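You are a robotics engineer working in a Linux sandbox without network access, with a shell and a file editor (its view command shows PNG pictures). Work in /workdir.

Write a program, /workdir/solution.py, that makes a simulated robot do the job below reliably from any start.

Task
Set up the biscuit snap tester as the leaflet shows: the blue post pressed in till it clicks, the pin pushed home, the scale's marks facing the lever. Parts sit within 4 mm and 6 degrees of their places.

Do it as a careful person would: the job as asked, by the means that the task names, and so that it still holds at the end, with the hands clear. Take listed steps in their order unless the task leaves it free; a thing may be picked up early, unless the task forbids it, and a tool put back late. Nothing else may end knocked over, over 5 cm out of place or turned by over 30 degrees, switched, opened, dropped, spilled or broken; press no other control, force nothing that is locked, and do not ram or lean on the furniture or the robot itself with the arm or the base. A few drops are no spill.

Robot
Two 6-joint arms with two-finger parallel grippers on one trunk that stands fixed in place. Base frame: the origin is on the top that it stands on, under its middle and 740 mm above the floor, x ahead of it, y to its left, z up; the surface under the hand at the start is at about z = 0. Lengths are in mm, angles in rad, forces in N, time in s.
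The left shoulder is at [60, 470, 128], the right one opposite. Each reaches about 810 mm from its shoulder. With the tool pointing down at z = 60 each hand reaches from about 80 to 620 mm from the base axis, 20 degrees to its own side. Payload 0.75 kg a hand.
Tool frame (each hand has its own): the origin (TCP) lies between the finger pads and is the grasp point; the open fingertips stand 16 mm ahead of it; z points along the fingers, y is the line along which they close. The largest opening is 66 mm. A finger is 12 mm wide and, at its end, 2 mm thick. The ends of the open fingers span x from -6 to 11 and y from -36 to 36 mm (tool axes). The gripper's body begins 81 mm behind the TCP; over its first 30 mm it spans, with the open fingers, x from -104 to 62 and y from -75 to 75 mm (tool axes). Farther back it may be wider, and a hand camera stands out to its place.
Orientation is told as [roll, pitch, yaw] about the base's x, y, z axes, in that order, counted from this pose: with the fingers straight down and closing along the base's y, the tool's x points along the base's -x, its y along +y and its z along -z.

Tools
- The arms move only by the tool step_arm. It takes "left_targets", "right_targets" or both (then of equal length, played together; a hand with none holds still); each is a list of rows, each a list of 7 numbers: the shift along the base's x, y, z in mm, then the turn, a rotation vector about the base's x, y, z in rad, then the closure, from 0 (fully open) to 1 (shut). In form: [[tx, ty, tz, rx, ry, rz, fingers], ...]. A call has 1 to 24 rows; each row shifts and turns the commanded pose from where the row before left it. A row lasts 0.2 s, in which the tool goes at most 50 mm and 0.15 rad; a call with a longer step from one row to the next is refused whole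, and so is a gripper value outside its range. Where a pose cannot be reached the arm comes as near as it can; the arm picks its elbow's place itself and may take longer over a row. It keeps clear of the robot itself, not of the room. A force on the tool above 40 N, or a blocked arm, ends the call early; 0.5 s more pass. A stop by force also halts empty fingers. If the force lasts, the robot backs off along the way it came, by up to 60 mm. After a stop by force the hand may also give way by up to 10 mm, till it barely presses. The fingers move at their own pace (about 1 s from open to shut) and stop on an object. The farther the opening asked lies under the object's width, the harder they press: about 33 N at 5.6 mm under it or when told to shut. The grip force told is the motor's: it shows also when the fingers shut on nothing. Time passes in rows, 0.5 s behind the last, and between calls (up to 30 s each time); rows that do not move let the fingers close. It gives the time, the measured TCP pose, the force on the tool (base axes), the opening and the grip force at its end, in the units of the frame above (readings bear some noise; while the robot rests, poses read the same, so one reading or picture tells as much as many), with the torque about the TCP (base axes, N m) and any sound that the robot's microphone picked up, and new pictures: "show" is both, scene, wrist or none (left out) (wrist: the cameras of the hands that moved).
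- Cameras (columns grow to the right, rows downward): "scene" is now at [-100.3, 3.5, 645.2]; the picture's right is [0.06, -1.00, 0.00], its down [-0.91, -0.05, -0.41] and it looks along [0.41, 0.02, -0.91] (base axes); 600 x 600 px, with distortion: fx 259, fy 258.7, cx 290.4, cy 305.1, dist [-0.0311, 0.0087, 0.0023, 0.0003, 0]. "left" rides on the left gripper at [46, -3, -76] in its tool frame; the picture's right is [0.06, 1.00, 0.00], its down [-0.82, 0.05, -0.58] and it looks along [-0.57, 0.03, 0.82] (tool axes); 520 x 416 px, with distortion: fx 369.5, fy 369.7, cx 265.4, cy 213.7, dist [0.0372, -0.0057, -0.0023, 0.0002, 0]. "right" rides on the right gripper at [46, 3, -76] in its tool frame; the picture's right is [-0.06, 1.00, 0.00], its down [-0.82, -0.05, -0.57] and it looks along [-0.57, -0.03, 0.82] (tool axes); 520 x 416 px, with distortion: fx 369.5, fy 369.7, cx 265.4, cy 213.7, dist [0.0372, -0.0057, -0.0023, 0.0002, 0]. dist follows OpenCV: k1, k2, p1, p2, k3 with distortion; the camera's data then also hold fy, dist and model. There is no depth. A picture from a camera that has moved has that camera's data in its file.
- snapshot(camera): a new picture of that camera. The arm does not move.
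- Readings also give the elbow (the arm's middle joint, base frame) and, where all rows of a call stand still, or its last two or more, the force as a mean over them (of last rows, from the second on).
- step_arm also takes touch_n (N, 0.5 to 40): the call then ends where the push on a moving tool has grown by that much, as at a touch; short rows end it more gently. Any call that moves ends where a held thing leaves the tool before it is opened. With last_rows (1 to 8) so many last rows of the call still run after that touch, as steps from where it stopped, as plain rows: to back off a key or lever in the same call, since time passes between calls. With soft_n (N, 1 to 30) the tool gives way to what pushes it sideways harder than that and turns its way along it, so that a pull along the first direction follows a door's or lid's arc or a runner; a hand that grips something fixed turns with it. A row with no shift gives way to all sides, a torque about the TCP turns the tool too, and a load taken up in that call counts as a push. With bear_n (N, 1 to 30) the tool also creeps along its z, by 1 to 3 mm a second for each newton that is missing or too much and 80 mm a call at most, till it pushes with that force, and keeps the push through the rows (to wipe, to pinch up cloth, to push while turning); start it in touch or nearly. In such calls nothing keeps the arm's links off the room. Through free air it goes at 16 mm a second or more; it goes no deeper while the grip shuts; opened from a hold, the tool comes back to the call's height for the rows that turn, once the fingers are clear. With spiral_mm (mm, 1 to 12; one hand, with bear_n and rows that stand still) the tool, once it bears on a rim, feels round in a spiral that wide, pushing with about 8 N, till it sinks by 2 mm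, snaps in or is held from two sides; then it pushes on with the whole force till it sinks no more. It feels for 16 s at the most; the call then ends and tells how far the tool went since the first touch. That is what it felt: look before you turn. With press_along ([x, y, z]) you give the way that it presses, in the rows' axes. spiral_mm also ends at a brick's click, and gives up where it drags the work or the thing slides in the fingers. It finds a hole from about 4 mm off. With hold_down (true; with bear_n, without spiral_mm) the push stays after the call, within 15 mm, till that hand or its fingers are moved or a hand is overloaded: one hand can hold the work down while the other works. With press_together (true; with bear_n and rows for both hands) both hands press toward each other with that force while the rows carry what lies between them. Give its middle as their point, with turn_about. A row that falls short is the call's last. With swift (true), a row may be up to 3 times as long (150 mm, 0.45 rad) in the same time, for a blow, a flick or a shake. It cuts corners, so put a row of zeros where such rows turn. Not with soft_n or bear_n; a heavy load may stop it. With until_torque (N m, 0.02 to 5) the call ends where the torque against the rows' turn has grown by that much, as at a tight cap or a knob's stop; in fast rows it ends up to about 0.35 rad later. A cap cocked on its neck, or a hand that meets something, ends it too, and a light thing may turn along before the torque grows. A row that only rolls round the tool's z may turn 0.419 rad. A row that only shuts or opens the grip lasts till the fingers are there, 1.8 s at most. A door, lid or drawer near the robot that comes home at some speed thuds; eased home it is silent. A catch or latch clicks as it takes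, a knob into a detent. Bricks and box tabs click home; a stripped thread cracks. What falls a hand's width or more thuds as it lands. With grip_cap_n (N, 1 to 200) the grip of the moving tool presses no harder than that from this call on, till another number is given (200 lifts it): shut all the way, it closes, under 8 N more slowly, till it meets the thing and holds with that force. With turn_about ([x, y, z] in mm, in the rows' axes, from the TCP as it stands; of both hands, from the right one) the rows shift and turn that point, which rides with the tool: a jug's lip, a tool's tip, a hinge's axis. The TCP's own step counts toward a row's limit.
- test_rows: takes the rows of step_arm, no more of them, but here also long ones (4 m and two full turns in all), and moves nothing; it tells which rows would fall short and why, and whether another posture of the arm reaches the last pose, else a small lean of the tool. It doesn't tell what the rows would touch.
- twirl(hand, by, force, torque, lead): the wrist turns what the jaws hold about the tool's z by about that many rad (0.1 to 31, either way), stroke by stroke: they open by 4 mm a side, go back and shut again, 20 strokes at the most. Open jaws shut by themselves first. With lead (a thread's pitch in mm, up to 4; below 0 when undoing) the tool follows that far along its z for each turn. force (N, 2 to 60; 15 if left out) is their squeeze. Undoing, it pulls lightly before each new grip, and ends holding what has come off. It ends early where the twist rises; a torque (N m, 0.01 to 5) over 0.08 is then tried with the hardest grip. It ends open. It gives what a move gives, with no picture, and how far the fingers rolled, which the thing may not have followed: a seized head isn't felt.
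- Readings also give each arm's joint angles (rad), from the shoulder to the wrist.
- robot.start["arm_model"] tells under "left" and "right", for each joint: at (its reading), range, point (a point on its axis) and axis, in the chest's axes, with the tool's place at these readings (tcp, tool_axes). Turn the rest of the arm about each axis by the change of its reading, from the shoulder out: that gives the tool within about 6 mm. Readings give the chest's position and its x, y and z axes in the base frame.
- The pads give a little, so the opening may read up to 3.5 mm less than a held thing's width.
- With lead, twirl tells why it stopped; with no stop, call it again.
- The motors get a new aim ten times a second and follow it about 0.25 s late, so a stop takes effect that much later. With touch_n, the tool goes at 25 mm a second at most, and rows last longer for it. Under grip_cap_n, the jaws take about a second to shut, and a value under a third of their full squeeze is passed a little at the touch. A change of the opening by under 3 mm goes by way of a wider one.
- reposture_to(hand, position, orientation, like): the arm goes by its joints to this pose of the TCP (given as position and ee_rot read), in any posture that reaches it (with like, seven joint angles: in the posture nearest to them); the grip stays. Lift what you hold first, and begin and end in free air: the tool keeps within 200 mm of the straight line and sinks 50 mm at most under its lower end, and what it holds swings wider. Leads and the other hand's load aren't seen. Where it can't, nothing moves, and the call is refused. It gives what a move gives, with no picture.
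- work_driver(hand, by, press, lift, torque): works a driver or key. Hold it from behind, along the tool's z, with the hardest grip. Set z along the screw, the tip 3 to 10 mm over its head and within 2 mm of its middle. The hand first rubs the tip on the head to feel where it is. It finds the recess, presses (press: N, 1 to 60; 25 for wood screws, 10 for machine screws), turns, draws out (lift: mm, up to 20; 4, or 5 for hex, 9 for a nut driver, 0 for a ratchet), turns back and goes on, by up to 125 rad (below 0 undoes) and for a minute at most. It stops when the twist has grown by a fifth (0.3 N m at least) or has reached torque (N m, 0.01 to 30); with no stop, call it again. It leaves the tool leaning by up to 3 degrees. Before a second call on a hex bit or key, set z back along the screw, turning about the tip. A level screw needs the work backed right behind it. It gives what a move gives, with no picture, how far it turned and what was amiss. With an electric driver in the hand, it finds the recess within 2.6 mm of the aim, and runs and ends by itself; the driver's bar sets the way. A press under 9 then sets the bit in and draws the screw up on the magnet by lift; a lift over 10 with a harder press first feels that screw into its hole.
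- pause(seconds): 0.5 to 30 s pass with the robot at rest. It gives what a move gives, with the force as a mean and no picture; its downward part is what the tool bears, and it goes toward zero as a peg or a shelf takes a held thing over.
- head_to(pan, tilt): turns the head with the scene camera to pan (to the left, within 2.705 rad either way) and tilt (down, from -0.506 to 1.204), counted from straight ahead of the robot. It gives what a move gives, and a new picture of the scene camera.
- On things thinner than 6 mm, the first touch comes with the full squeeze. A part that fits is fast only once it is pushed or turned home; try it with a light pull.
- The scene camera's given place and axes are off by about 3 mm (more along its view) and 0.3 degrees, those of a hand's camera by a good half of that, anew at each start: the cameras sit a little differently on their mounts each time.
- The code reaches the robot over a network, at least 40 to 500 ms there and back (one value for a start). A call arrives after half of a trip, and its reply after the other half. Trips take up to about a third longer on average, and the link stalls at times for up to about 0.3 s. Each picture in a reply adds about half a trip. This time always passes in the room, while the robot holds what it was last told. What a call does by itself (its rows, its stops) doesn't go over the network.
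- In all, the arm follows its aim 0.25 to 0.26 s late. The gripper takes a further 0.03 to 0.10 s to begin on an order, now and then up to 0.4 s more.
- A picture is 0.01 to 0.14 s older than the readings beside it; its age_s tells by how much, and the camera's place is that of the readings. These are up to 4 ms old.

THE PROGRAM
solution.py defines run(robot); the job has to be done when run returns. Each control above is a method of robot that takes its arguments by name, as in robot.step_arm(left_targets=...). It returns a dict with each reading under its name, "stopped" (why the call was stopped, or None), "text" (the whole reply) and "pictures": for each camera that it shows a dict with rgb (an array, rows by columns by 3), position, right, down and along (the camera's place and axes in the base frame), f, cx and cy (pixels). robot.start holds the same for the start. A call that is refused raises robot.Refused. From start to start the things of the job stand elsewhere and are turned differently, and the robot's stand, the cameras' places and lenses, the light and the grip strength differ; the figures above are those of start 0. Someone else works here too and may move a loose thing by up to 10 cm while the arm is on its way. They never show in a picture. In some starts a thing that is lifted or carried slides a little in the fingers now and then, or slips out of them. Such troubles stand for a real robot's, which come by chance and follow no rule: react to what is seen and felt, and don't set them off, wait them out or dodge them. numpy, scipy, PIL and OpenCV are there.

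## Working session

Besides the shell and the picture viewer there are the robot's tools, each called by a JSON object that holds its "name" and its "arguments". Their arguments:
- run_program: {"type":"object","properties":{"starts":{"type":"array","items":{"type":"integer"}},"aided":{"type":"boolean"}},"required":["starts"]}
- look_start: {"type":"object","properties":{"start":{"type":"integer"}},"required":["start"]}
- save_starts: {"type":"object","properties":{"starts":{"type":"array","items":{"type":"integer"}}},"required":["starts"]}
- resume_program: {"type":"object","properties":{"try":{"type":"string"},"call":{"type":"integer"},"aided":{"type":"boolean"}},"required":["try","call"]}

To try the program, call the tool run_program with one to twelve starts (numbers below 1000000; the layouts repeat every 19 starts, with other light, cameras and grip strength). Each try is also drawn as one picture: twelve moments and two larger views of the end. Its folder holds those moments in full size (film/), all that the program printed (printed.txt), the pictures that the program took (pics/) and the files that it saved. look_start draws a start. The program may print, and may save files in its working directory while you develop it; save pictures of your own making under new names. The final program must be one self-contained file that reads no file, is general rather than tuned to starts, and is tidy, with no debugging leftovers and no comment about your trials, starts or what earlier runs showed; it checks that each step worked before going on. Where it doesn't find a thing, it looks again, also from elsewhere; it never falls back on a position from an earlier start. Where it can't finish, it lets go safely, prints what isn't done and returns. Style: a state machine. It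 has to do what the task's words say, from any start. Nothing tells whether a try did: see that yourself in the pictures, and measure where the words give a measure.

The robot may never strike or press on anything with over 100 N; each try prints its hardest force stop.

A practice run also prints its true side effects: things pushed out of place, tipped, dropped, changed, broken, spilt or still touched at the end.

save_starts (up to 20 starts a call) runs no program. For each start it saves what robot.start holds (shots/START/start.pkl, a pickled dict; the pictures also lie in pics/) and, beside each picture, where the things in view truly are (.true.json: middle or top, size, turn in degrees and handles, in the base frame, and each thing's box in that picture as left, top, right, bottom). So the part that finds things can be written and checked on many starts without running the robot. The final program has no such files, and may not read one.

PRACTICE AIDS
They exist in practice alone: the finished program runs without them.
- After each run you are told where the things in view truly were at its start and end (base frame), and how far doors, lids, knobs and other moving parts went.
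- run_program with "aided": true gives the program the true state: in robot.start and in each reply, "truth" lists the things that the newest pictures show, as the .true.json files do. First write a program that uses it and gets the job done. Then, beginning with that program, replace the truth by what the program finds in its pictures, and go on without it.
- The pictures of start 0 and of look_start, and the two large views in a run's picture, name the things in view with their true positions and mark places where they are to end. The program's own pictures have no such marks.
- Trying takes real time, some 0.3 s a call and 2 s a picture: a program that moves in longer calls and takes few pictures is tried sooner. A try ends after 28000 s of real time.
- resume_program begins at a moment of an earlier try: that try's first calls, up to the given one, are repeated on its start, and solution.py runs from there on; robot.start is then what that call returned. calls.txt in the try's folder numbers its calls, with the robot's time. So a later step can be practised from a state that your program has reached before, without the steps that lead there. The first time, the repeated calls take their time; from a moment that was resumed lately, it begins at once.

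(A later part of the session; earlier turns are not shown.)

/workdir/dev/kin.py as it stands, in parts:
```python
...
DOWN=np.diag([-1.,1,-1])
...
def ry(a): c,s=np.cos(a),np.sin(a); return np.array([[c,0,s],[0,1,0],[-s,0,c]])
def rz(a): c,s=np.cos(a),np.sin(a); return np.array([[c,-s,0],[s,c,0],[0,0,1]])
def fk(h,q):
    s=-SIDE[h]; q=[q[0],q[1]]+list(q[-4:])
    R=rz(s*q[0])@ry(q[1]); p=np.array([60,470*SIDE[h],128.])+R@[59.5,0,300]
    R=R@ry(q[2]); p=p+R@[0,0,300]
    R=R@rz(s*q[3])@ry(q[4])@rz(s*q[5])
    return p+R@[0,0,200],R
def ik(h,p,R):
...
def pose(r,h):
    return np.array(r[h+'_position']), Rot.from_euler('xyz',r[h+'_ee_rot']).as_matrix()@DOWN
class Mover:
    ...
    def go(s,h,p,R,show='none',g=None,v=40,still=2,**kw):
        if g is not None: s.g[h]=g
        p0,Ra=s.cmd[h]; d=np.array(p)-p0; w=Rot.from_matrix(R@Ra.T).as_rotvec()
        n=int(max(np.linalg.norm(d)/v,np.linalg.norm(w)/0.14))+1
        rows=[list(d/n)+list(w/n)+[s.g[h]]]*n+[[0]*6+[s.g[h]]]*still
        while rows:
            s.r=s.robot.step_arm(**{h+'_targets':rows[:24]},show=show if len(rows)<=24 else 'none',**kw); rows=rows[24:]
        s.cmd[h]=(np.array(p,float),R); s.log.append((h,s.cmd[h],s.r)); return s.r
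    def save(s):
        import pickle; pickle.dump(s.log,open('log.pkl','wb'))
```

```bash
cd /workdir; ls runs/004_start4/pics/*.png; P=runs/004_start4/pics; F=($(ls $P/0*_left.png | tail -n +2)); G=($(ls $P/0*_right.png | tail -n +2)); python3 - ${F[0]} ${F[3]} ${G[3]} ${G[0]} ${F[1]} ${F[4]} ${G[4]} ${G[1]} ${F[2]} ${F[5]} ${G[5]} ${G[2]} <<'E'
import sys
from PIL import Image, ImageOps
M=Image.new('RGB',(4*480,3*560))
for j,f in enumerate(sys.argv[1:]):
    im=ImageOps.autocontrast(Image.open(f).convert('RGB').rotate(180).crop((110,40,410,390)),cutoff=0.2,preserve_tone=True).resize((480,560),Image.LANCZOS)
    M.paste(im,((j%4)*480,(j//4)*560))
M.save('pics/m.png')
E
```

```text
runs/004_start4/pics/000_left.png
runs/004_start4/pics/000_right.png
runs/004_start4/pics/000_scene.png
runs/004_start4/pics/002_scene.png
runs/004_start4/pics/003_left.png
runs/004_start4/pics/004_left.png
runs/004_start4/pics/005_left.png
runs/004_start4/pics/008_left.png
runs/004_start4/pics/009_left.png
runs/004_start4/pics/011_left.png
runs/004_start4/pics/013_left.png
runs/004_start4/pics/015_left.png
runs/004_start4/pics/016_left.png
runs/004_start4/pics/020_right.png
runs/004_start4/pics/022_right.png
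runs/004_start4/pics/023_right.png
runs/004_start4/pics/026_right.png
runs/004_start4/pics/027_right.png
runs/004_start4/pics/028_right.png
```

View /workdir/pics/m.png

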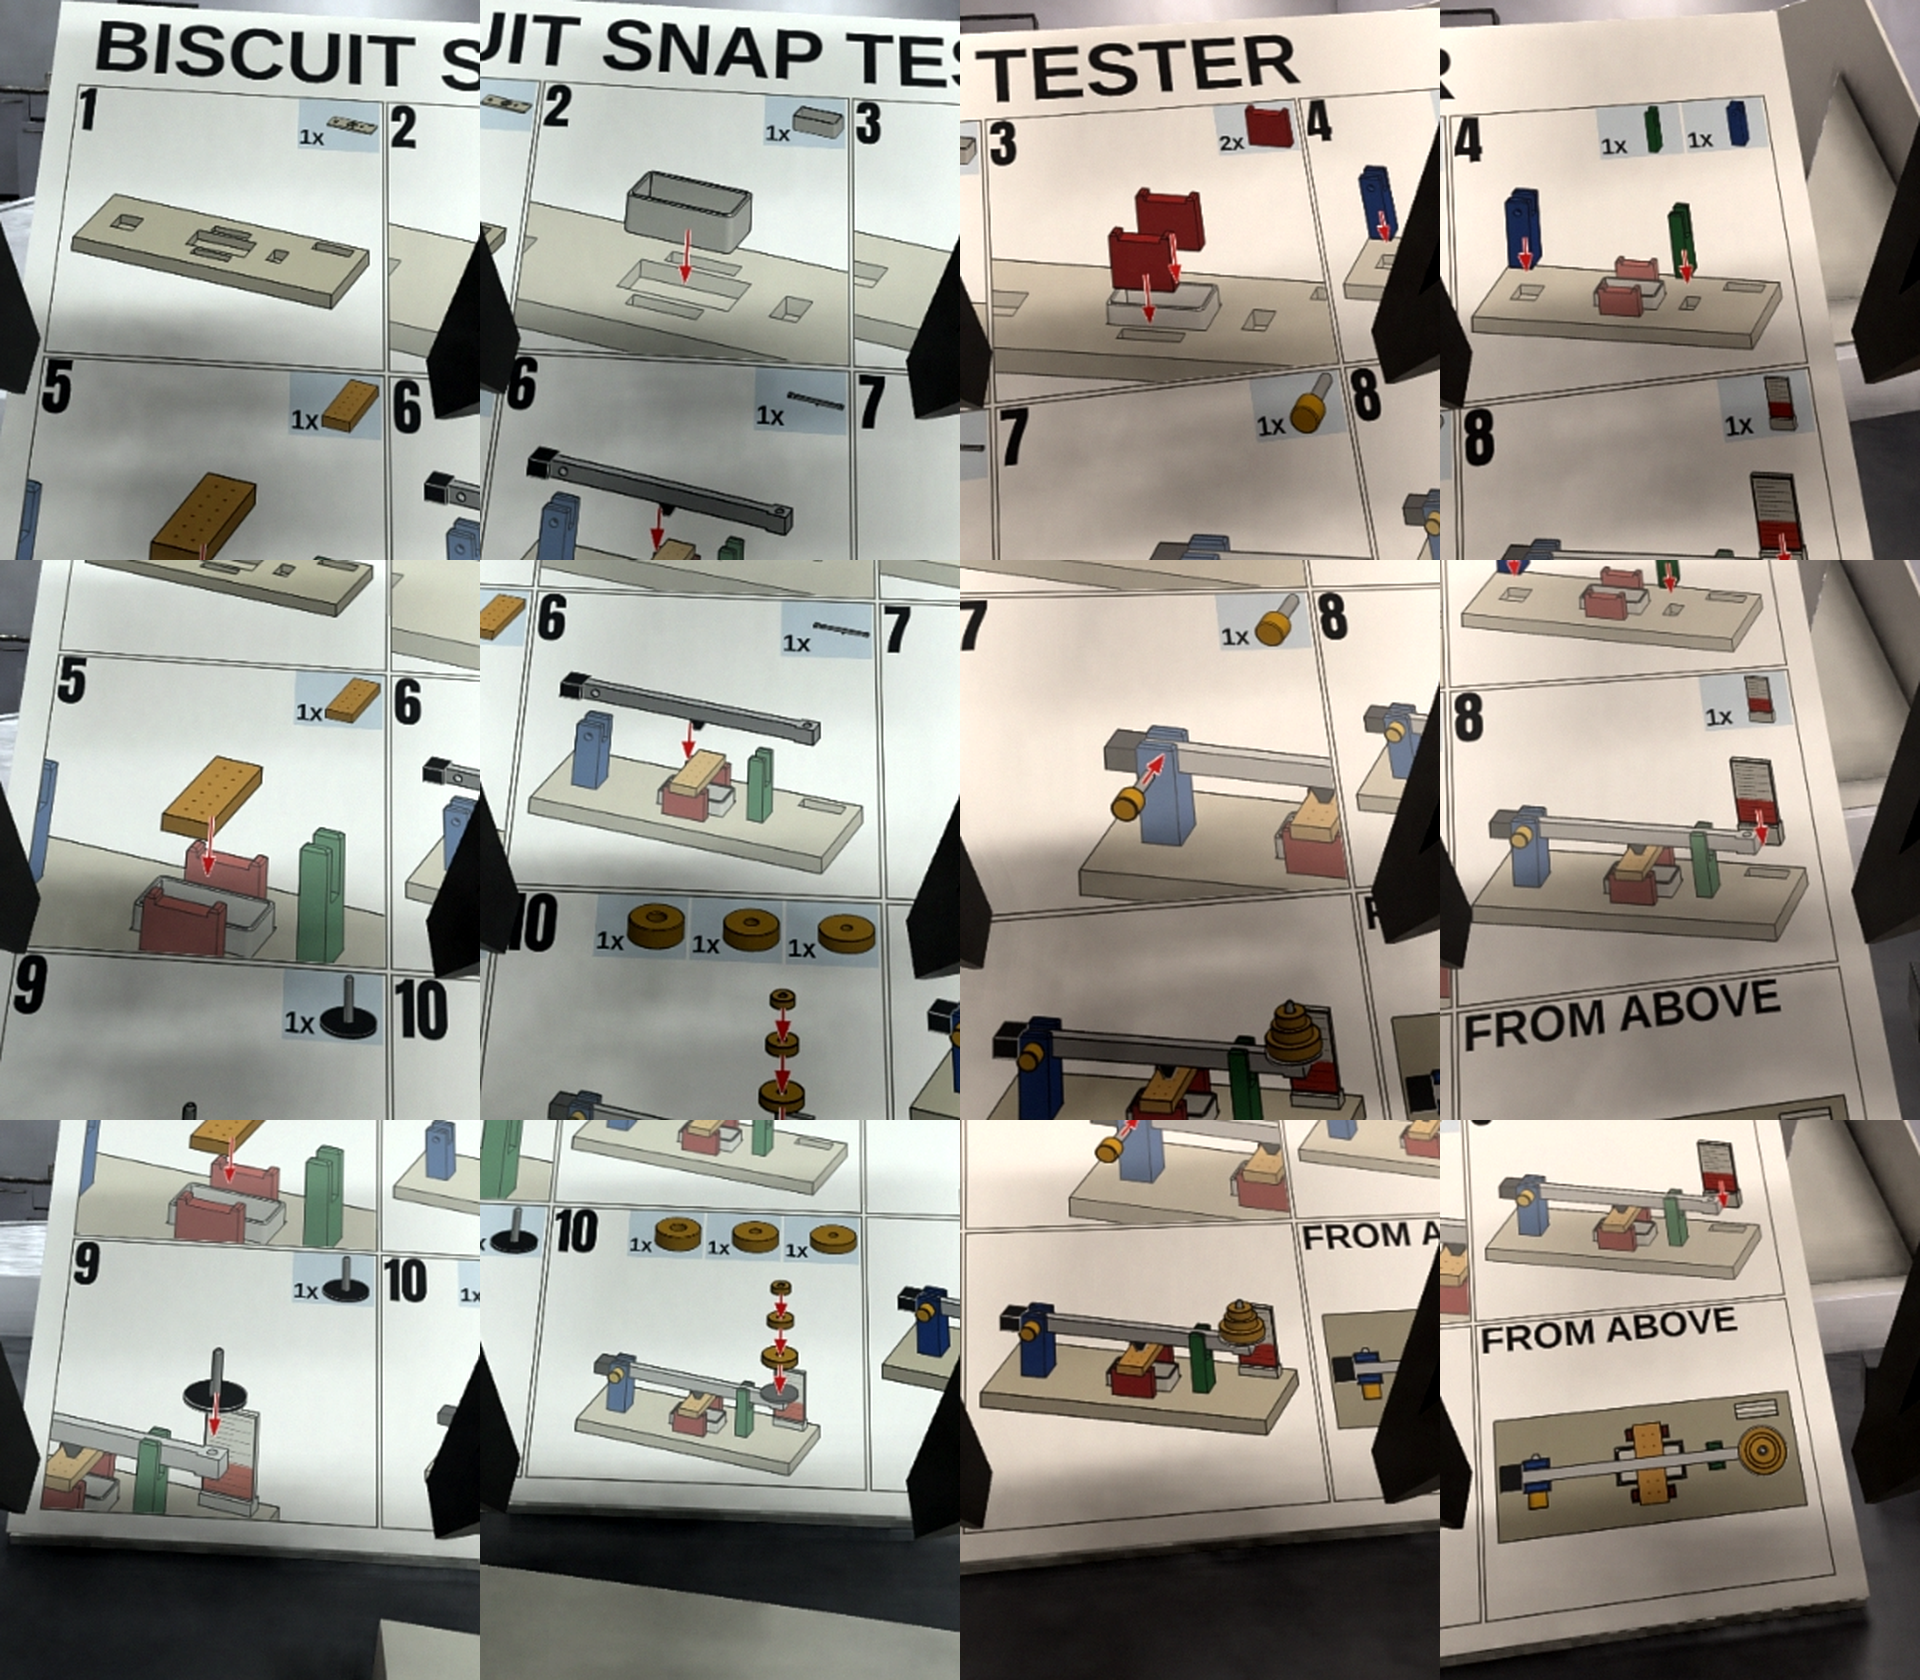

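View /workdir/runs/004_start4/film.png

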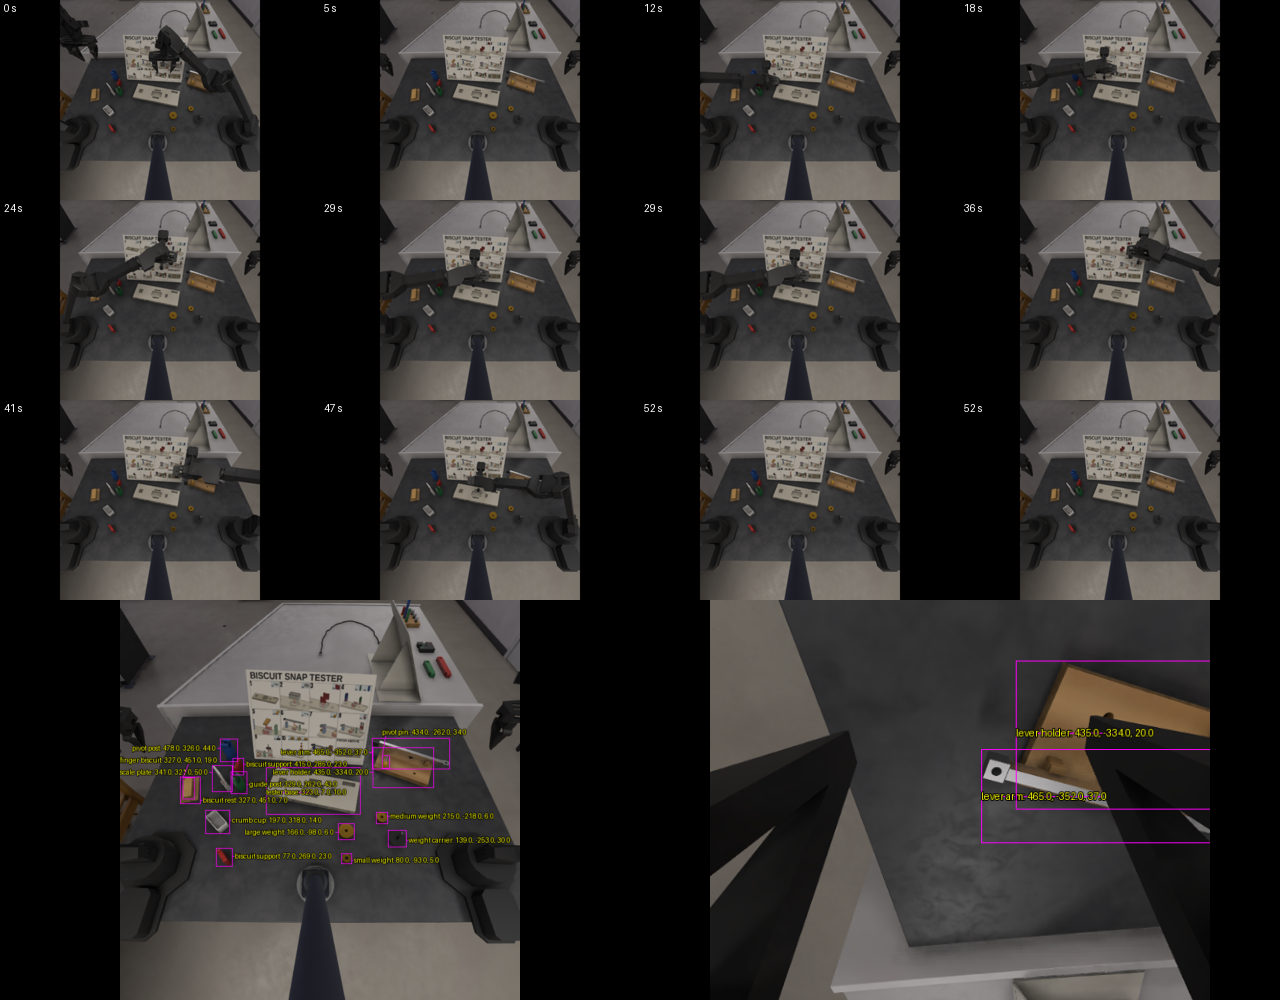

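```bash
cd /workdir; cat > dev/t2.py <<'E'
def run(robot):
    import pickle
    m=Mover(robot); T={}
    m.go('left',[300,480,250],DOWN); r=m.go('right',[300,-480,250],DOWN,'both')
    for t in robot.start['truth']+r['truth']: T.setdefault(t['name'],t)
    out=[]
    def view(h,name,off,azs,el,D):
        t=T[name]; c=np.array(t['centre'])+rz(np.radians(t['yaw']))@off
        pc,Rc=m.cam[h]
        for az in azs:
            R=rz(np.radians(t['yaw']+az))@ry(np.radians(el-60))@DOWN
            al=R@Rc@[0,-0.087,1]
            p=c-al*D-R@pc
            q=ik(h,p,R)
            if q is None or abs(q[5])>2.9: print('no',name,az);continue
            p0,R0=m.cmd[h]
            m.go(h,[p0[0],p0[1],max(p0[2],160)],R0,still=0)
            qa=ik(h,*m.cmd[h]); qb=ik(h,[p[0],p[1],max(p[2],160)],R)
            if qb is None or qa is None: print('no2',name,az);continue
            for f in(.25,.5,.75,1): m.go(h,*fk(h,qa+(qb-qa)*f),still=0)
            r=m.go(h,p,R,'wrist'); out.append((name,az,el,h,t,r))
    A=(20,110,200,290)
    for n in('guide post','pivot post','scale plate'): view('left',n,[0,0,0],A,45,165)
    view('left','biscuit support',[0,0,0],A,50,135)
    view('left','crumb cup',[0,0,0],A,60,140)
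    view('left','finger biscuit',[0,0,0],A,60,175)
    view('left','tester base',[-100,0,10],(0,90,-90),65,140)
    view('left','tester base',[0,0,10],(0,90),65,160)
    view('left','tester base',[100,0,10],(0,90),65,160)
    view('left','tester base',[0,0,10],(0,90),65,280)
    m.go('left',[300,480,250],DOWN)
    view('right','weight carrier',[0,0,0],A,35,150)
    for n in('large weight','medium weight','small weight'): view('right',n,[0,0,0],(0,90),55,135)
    view('right','lever arm',[-110,0,0],A,50,140)
    view('right','lever arm',[110,0,0],A,55,140)
    view('right','lever arm',[0,0,0],(90,),30,150)
    view('right','lever arm',[0,0,0],(90,180),60,260)
    view('right','pivot pin',[0,0,0],A,50,135)
    pickle.dump(out,open('views.pkl','wb'))
E
cat dev/kin.py dev/t2.py > solution.py
```

```text
(no output)
```

{"name": "run_program", "arguments": {"starts": [17], "aided": true}}

```text
start 17: the program ran to its end; ended at 428 s after 311 calls; force stops 0; side effects: none; picture: runs/005_start17/film.png
truly, at the start (base frame, mm): tester base middle [220.0, 136.0, 10.0], turned -98.0 degrees; guide post middle [373.0, 383.0, 43.0], turned -61.0 degrees; biscuit support middle [206.0, 485.0, 23.0], turned 146.0 degrees; biscuit support middle [374.0, 160.0, 23.0], turned -141.0 degrees; crumb cup middle [577.0, 453.0, 14.0], turned 63.0 degrees; scale plate middle [41.0, 318.0, 50.0], turned -62.0 degrees; finger biscuit middle [404.0, 462.0, 19.0], turned -65.0 degrees; lever arm middle [356.0, -179.0, 37.0], turned -89.0 degrees; pivot pin middle [288.0, -112.0, 34.0], turned -89.0 degrees; weight carrier middle [203.0, -389.0, 30.0], turned 28.0 degrees; large weight middle [398.0, 20.0, 6.0], turned -70.0 degrees; medium weight middle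 [163.0, -303.0, 6.0], turned -5.0 degrees; small weight middle [204.0, -127.0, 5.0], turned -48.0 degrees; pivot post middle [251.0, 385.0, 44.0], turned 167.0 degrees; lever holder middle [320.0, -176.0, 20.0], turned -89.0 degrees; leaflet middle [592.0, 158.0, 133.0], turned -89.0 degrees
truly, at the end (base frame, mm): tester base middle [220.0, 136.0, 10.0], turned -98.0 degrees; guide post middle [373.0, 383.0, 43.0], turned -61.0 degrees; biscuit support middle [206.0, 485.0, 23.0], turned 146.0 degrees; biscuit support middle [374.0, 160.0, 23.0], turned -141.0 degrees; crumb cup middle [577.0, 453.0, 14.0], turned 63.0 degrees; scale plate middle [41.0, 318.0, 50.0], turned -62.0 degrees; finger biscuit middle [404.0, 462.0, 19.0], turned -65.0 degrees; lever arm middle [356.0, -179.0, 37.0], turned -89.0 degrees; pivot pin middle [288.0, -112.0, 34.0], turned -89.0 degrees; weight carrier middle [203.0, -389.0, 30.0], turned 28.0 degrees; large weight middle [398.0, 20.0, 6.0], turned -70.0 degrees; medium weight middle [163.0, -303.0, 6.0], turned -5.0 degrees; small weight middle [204.0, -127.0, 5.0], turned -48.0 degrees; pivot post middle [251.0, 385.0, 44.0], turned 167.0 degrees; lever holder middle [320.0, -176.0, 20.0], turned -89.0 degrees; biscuit rest middle [404.0, 462.0, 7.0], turned -65.0 degrees
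no biscuit support 20
no crumb cup 110
no weight carrier 200
no large weight 0
no2 large weight 90
no2 lever arm 290
no lever arm 290
```

```bash
ls -la /workdir/runs/005*
```

```text
total 33540
drwxr-xr-x 4 agent agent     4096 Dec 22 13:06 .
drwxr-xr-x 5 agent agent     4096 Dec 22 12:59 ..
-rw-r--r-- 1 agent agent     6348 Jan  1  1970 calls.txt
drwxr-xr-x 2 agent agent     4096 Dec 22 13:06 film
-rw-r--r-- 1 agent agent   954978 Jan  1  1970 film.png
drwxr-xr-x 2 agent agent     4096 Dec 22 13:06 pics
-rw-r--r-- 1 agent agent      134 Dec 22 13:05 printed.txt
-rw-r--r-- 1 agent agent     4239 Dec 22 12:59 solution.py
-rw-r--r-- 1 agent agent 33347477 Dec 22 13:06 views.pkl
```

```bash
cd /workdir; mkdir -p data; cp runs/005_start17/views.pkl data/views17.pkl; cat > dev/v.py <<'E'
import pickle,sys,numpy as np
from PIL import Image, ImageDraw
V=pickle.load(open('data/views17.pkl','rb'))
def mk(idx,out,cols,crop=(90,0,430,416),sc=1.35):
    w=int((crop[2]-crop[0])*sc);h=int((crop[3]-crop[1])*sc)
    M=Image.new('RGB',(cols*w,h*((len(idx)+cols-1)//cols)))
    for j,i in enumerate(idx):
        n,az,el,hd,t,r=V[i]
        a=r['pictures'][hd]['rgb']; a=(255*(a/255.)**0.7).astype(np.uint8)
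        im=Image.fromarray(a).rotate(180).crop(crop).resize((w,h),Image.LANCZOS)
        ImageDraw.Draw(im).text((2,2),f'{i} {n} {az}',fill=(255,255,0))
        M.paste(im,((j%cols)*w,(j//cols)*h))
    M.save(out)
print([(i,v[0],v[1]) for i,v in enumerate(V)])
mk(range(12),'pics/v0.png',4)
mk(range(12,22),'pics/v1.png',5,sc=1.1)
mk(range(22,31),'pics/v2.png',3,(0,0,520,416),1.1)
mk(range(31,38),'pics/v3.png',4)
mk(range(38,len(V)),'pics/v4.png',4,(0,0,520,416),.95)
print(V[0][5]['truth']); print(V[0][5].keys())
E
python3 dev/v.py
```

```text
[(0, 'guide post', 20), (1, 'guide post', 110), (2, 'guide post', 200), (3, 'guide post', 290), (4, 'pivot post', 20), (5, 'pivot post', 110), (6, 'pivot post', 200), (7, 'pivot post', 290), (8, 'scale plate', 20), (9, 'scale plate', 110), (10, 'scale plate', 200), (11, 'scale plate', 290), (12, 'biscuit support', 110), (13, 'biscuit support', 200), (14, 'biscuit support', 290), (15, 'crumb cup', 20), (16, 'crumb cup', 200), (17, 'crumb cup', 290), (18, 'finger biscuit', 20), (19, 'finger biscuit', 110), (20, 'finger biscuit', 200), (21, 'finger biscuit', 290), (22, 'tester base', 0), (23, 'tester base', 90), (24, 'tester base', -90), (25, 'tester base', 0), (26, 'tester base', 90), (27, 'tester base', 0), (28, 'tester base', 90), (29, 'tester base', 0), (30, 'tester base', 90), (31, 'weight carrier', 20), (32, 'weight carrier', 110), (33, 'weight carrier', 290), (34, 'medium weight', 0), (35, 'medium weight', 90), (36, 'small weight', 0), (37, 'small weight', 90), (38, 'lever arm', 20), (39, 'lever arm', 110), (40, 'lever arm', 200), (41, 'lever arm', 20), (42, 'lever arm', 110), (43, 'lever arm', 200), (44, 'lever arm', 90), (45, 'lever arm', 90), (46, 'lever arm', 180), (47, 'pivot pin', 20), (48, 'pivot pin', 110), (49, 'pivot pin',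 200), (50, 'pivot pin', 290)]
[{'name': 'tester base', 'centre': [220.0, 136.0, 10.0], 'size': [310.0, 120.0, 20.0], 'yaw': -98.0, 'tilt': 0, 'foot_top_z': [0.0, 20.0]}, {'name': 'guide post', 'centre': [373.0, 383.0, 43.0], 'size': [16.0, 28.0, 85.0], 'yaw': -61.0, 'tilt': 0, 'foot_top_z': [0.0, 85.0]}, {'name': 'biscuit support', 'centre': [206.0, 485.0, 23.0], 'size': [44.0, 12.0, 45.0], 'yaw': 146.0, 'tilt': 0, 'foot_top_z': [0.0, 45.0]}, {'name': 'biscuit support', 'centre': [374.0, 160.0, 23.0], 'size': [44.0, 12.0, 45.0], 'yaw': -141.0, 'tilt': 0, 'foot_top_z': [0.0, 45.0]}, {'name': 'crumb cup', 'centre': [577.0, 453.0, 14.0], 'size': [70.0, 38.0, 28.0], 'yaw': 63.0, 'tilt': 0, 'foot_top_z': [0.0, 28.0]}, {'name': 'scale plate', 'centre': [41.0, 318.0, 50.0], 'size': [44.0, 16.0, 100.0], 'yaw': -62.0, 'tilt': 0, 'foot_top_z': [0.0, 100.0]}, {'name': 'finger biscuit', 'centre': [404.0, 462.0, 19.0], 'size': [29.0, 82.0, 11.0], 'yaw': -65.0, 'tilt': 0, 'foot_top_z': [13.0, 24.0]}, {'name': 'lever arm', 'centre': [356.0, -179.0, 37.0], 'size': [279.0, 26.0, 30.0], 'yaw': -89.0, 'tilt': 0, 'foot_top_z': [22.0, 52.0]}, {'name': 'pivot pin', 'centre': [288.0, -112.0, 34.0], 'size': [18.0, 54.0, 18.0], 'yaw': -89.0, 'tilt': 0, 'foot_top_z': [25.0, 43.0]}, {'name': 'weight carrier', 'centre': [203.0, -389.0, 30.0], 'size': [52.0, 52.0, 60.0], 'yaw': 28.0, 'tilt': 0, 'foot_top_z': [0.0, 60.0]}, {'name': 'large weight', 'centre': [398.0, 20.0, 6.0], 'size': [50.0, 50.0, 12.0], 'yaw': -70.0, 'tilt': 0, 'foot_top_z': [0.0, 12.0]}, {'name': 'medium weight', 'centre': [163.0, -303.0, 6.0], 'size': [37.0, 37.0, 12.0], 'yaw': -5.0, 'tilt': 0, 'foot_top_z': [0.0, 12.0]}, {'name': 'small weight', 'centre': [204.0, -127.0, 5.0], 'size': [28.0, 28.0, 11.0], 'yaw': -48.0, 'tilt': 0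, 'foot_top_z': [0.0, 11.0]}, {'name': 'pivot post', 'centre': [251.0, 385.0, 44.0], 'size': [26.0, 32.0, 87.0], 'yaw': 167.0, 'tilt': 0, 'foot_top_z': [0.0, 87.0]}, {'name': 'biscuit rest', 'centre': [404.0, 462.0, 7.0], 'size': [60.0, 100.0, 13.0], 'yaw': -65.0, 'tilt': 0, 'foot_top_z': [0.0, 13.0]}, {'name': 'leaflet', 'centre': [592.0, 158.0, 133.0], 'size': [420.0, 193.0, 265.0], 'yaw': -89.0, 'tilt': 0, 'foot_top_z': [0.0, 265.0]}]
dict_keys(['stopped', 'text', 'clock', 'left_position', 'left_ee_rot', 'left_wrist_force', 'left_mean force', 'left_wrist_torque', 'left_width', 'left_gripper_force', 'left_joint angles', 'left_elbow', 'right_position', 'right_ee_rot', 'right_wrist_force', 'right_mean force', 'right_wrist_torque', 'right_width', 'right_gripper_force', 'right_joint angles', 'right_elbow', "left joints allow a turn about the tool's z of", 'chest position', 'chest axes', 'head pan, tilt', 'truth', 'pictures'])
```

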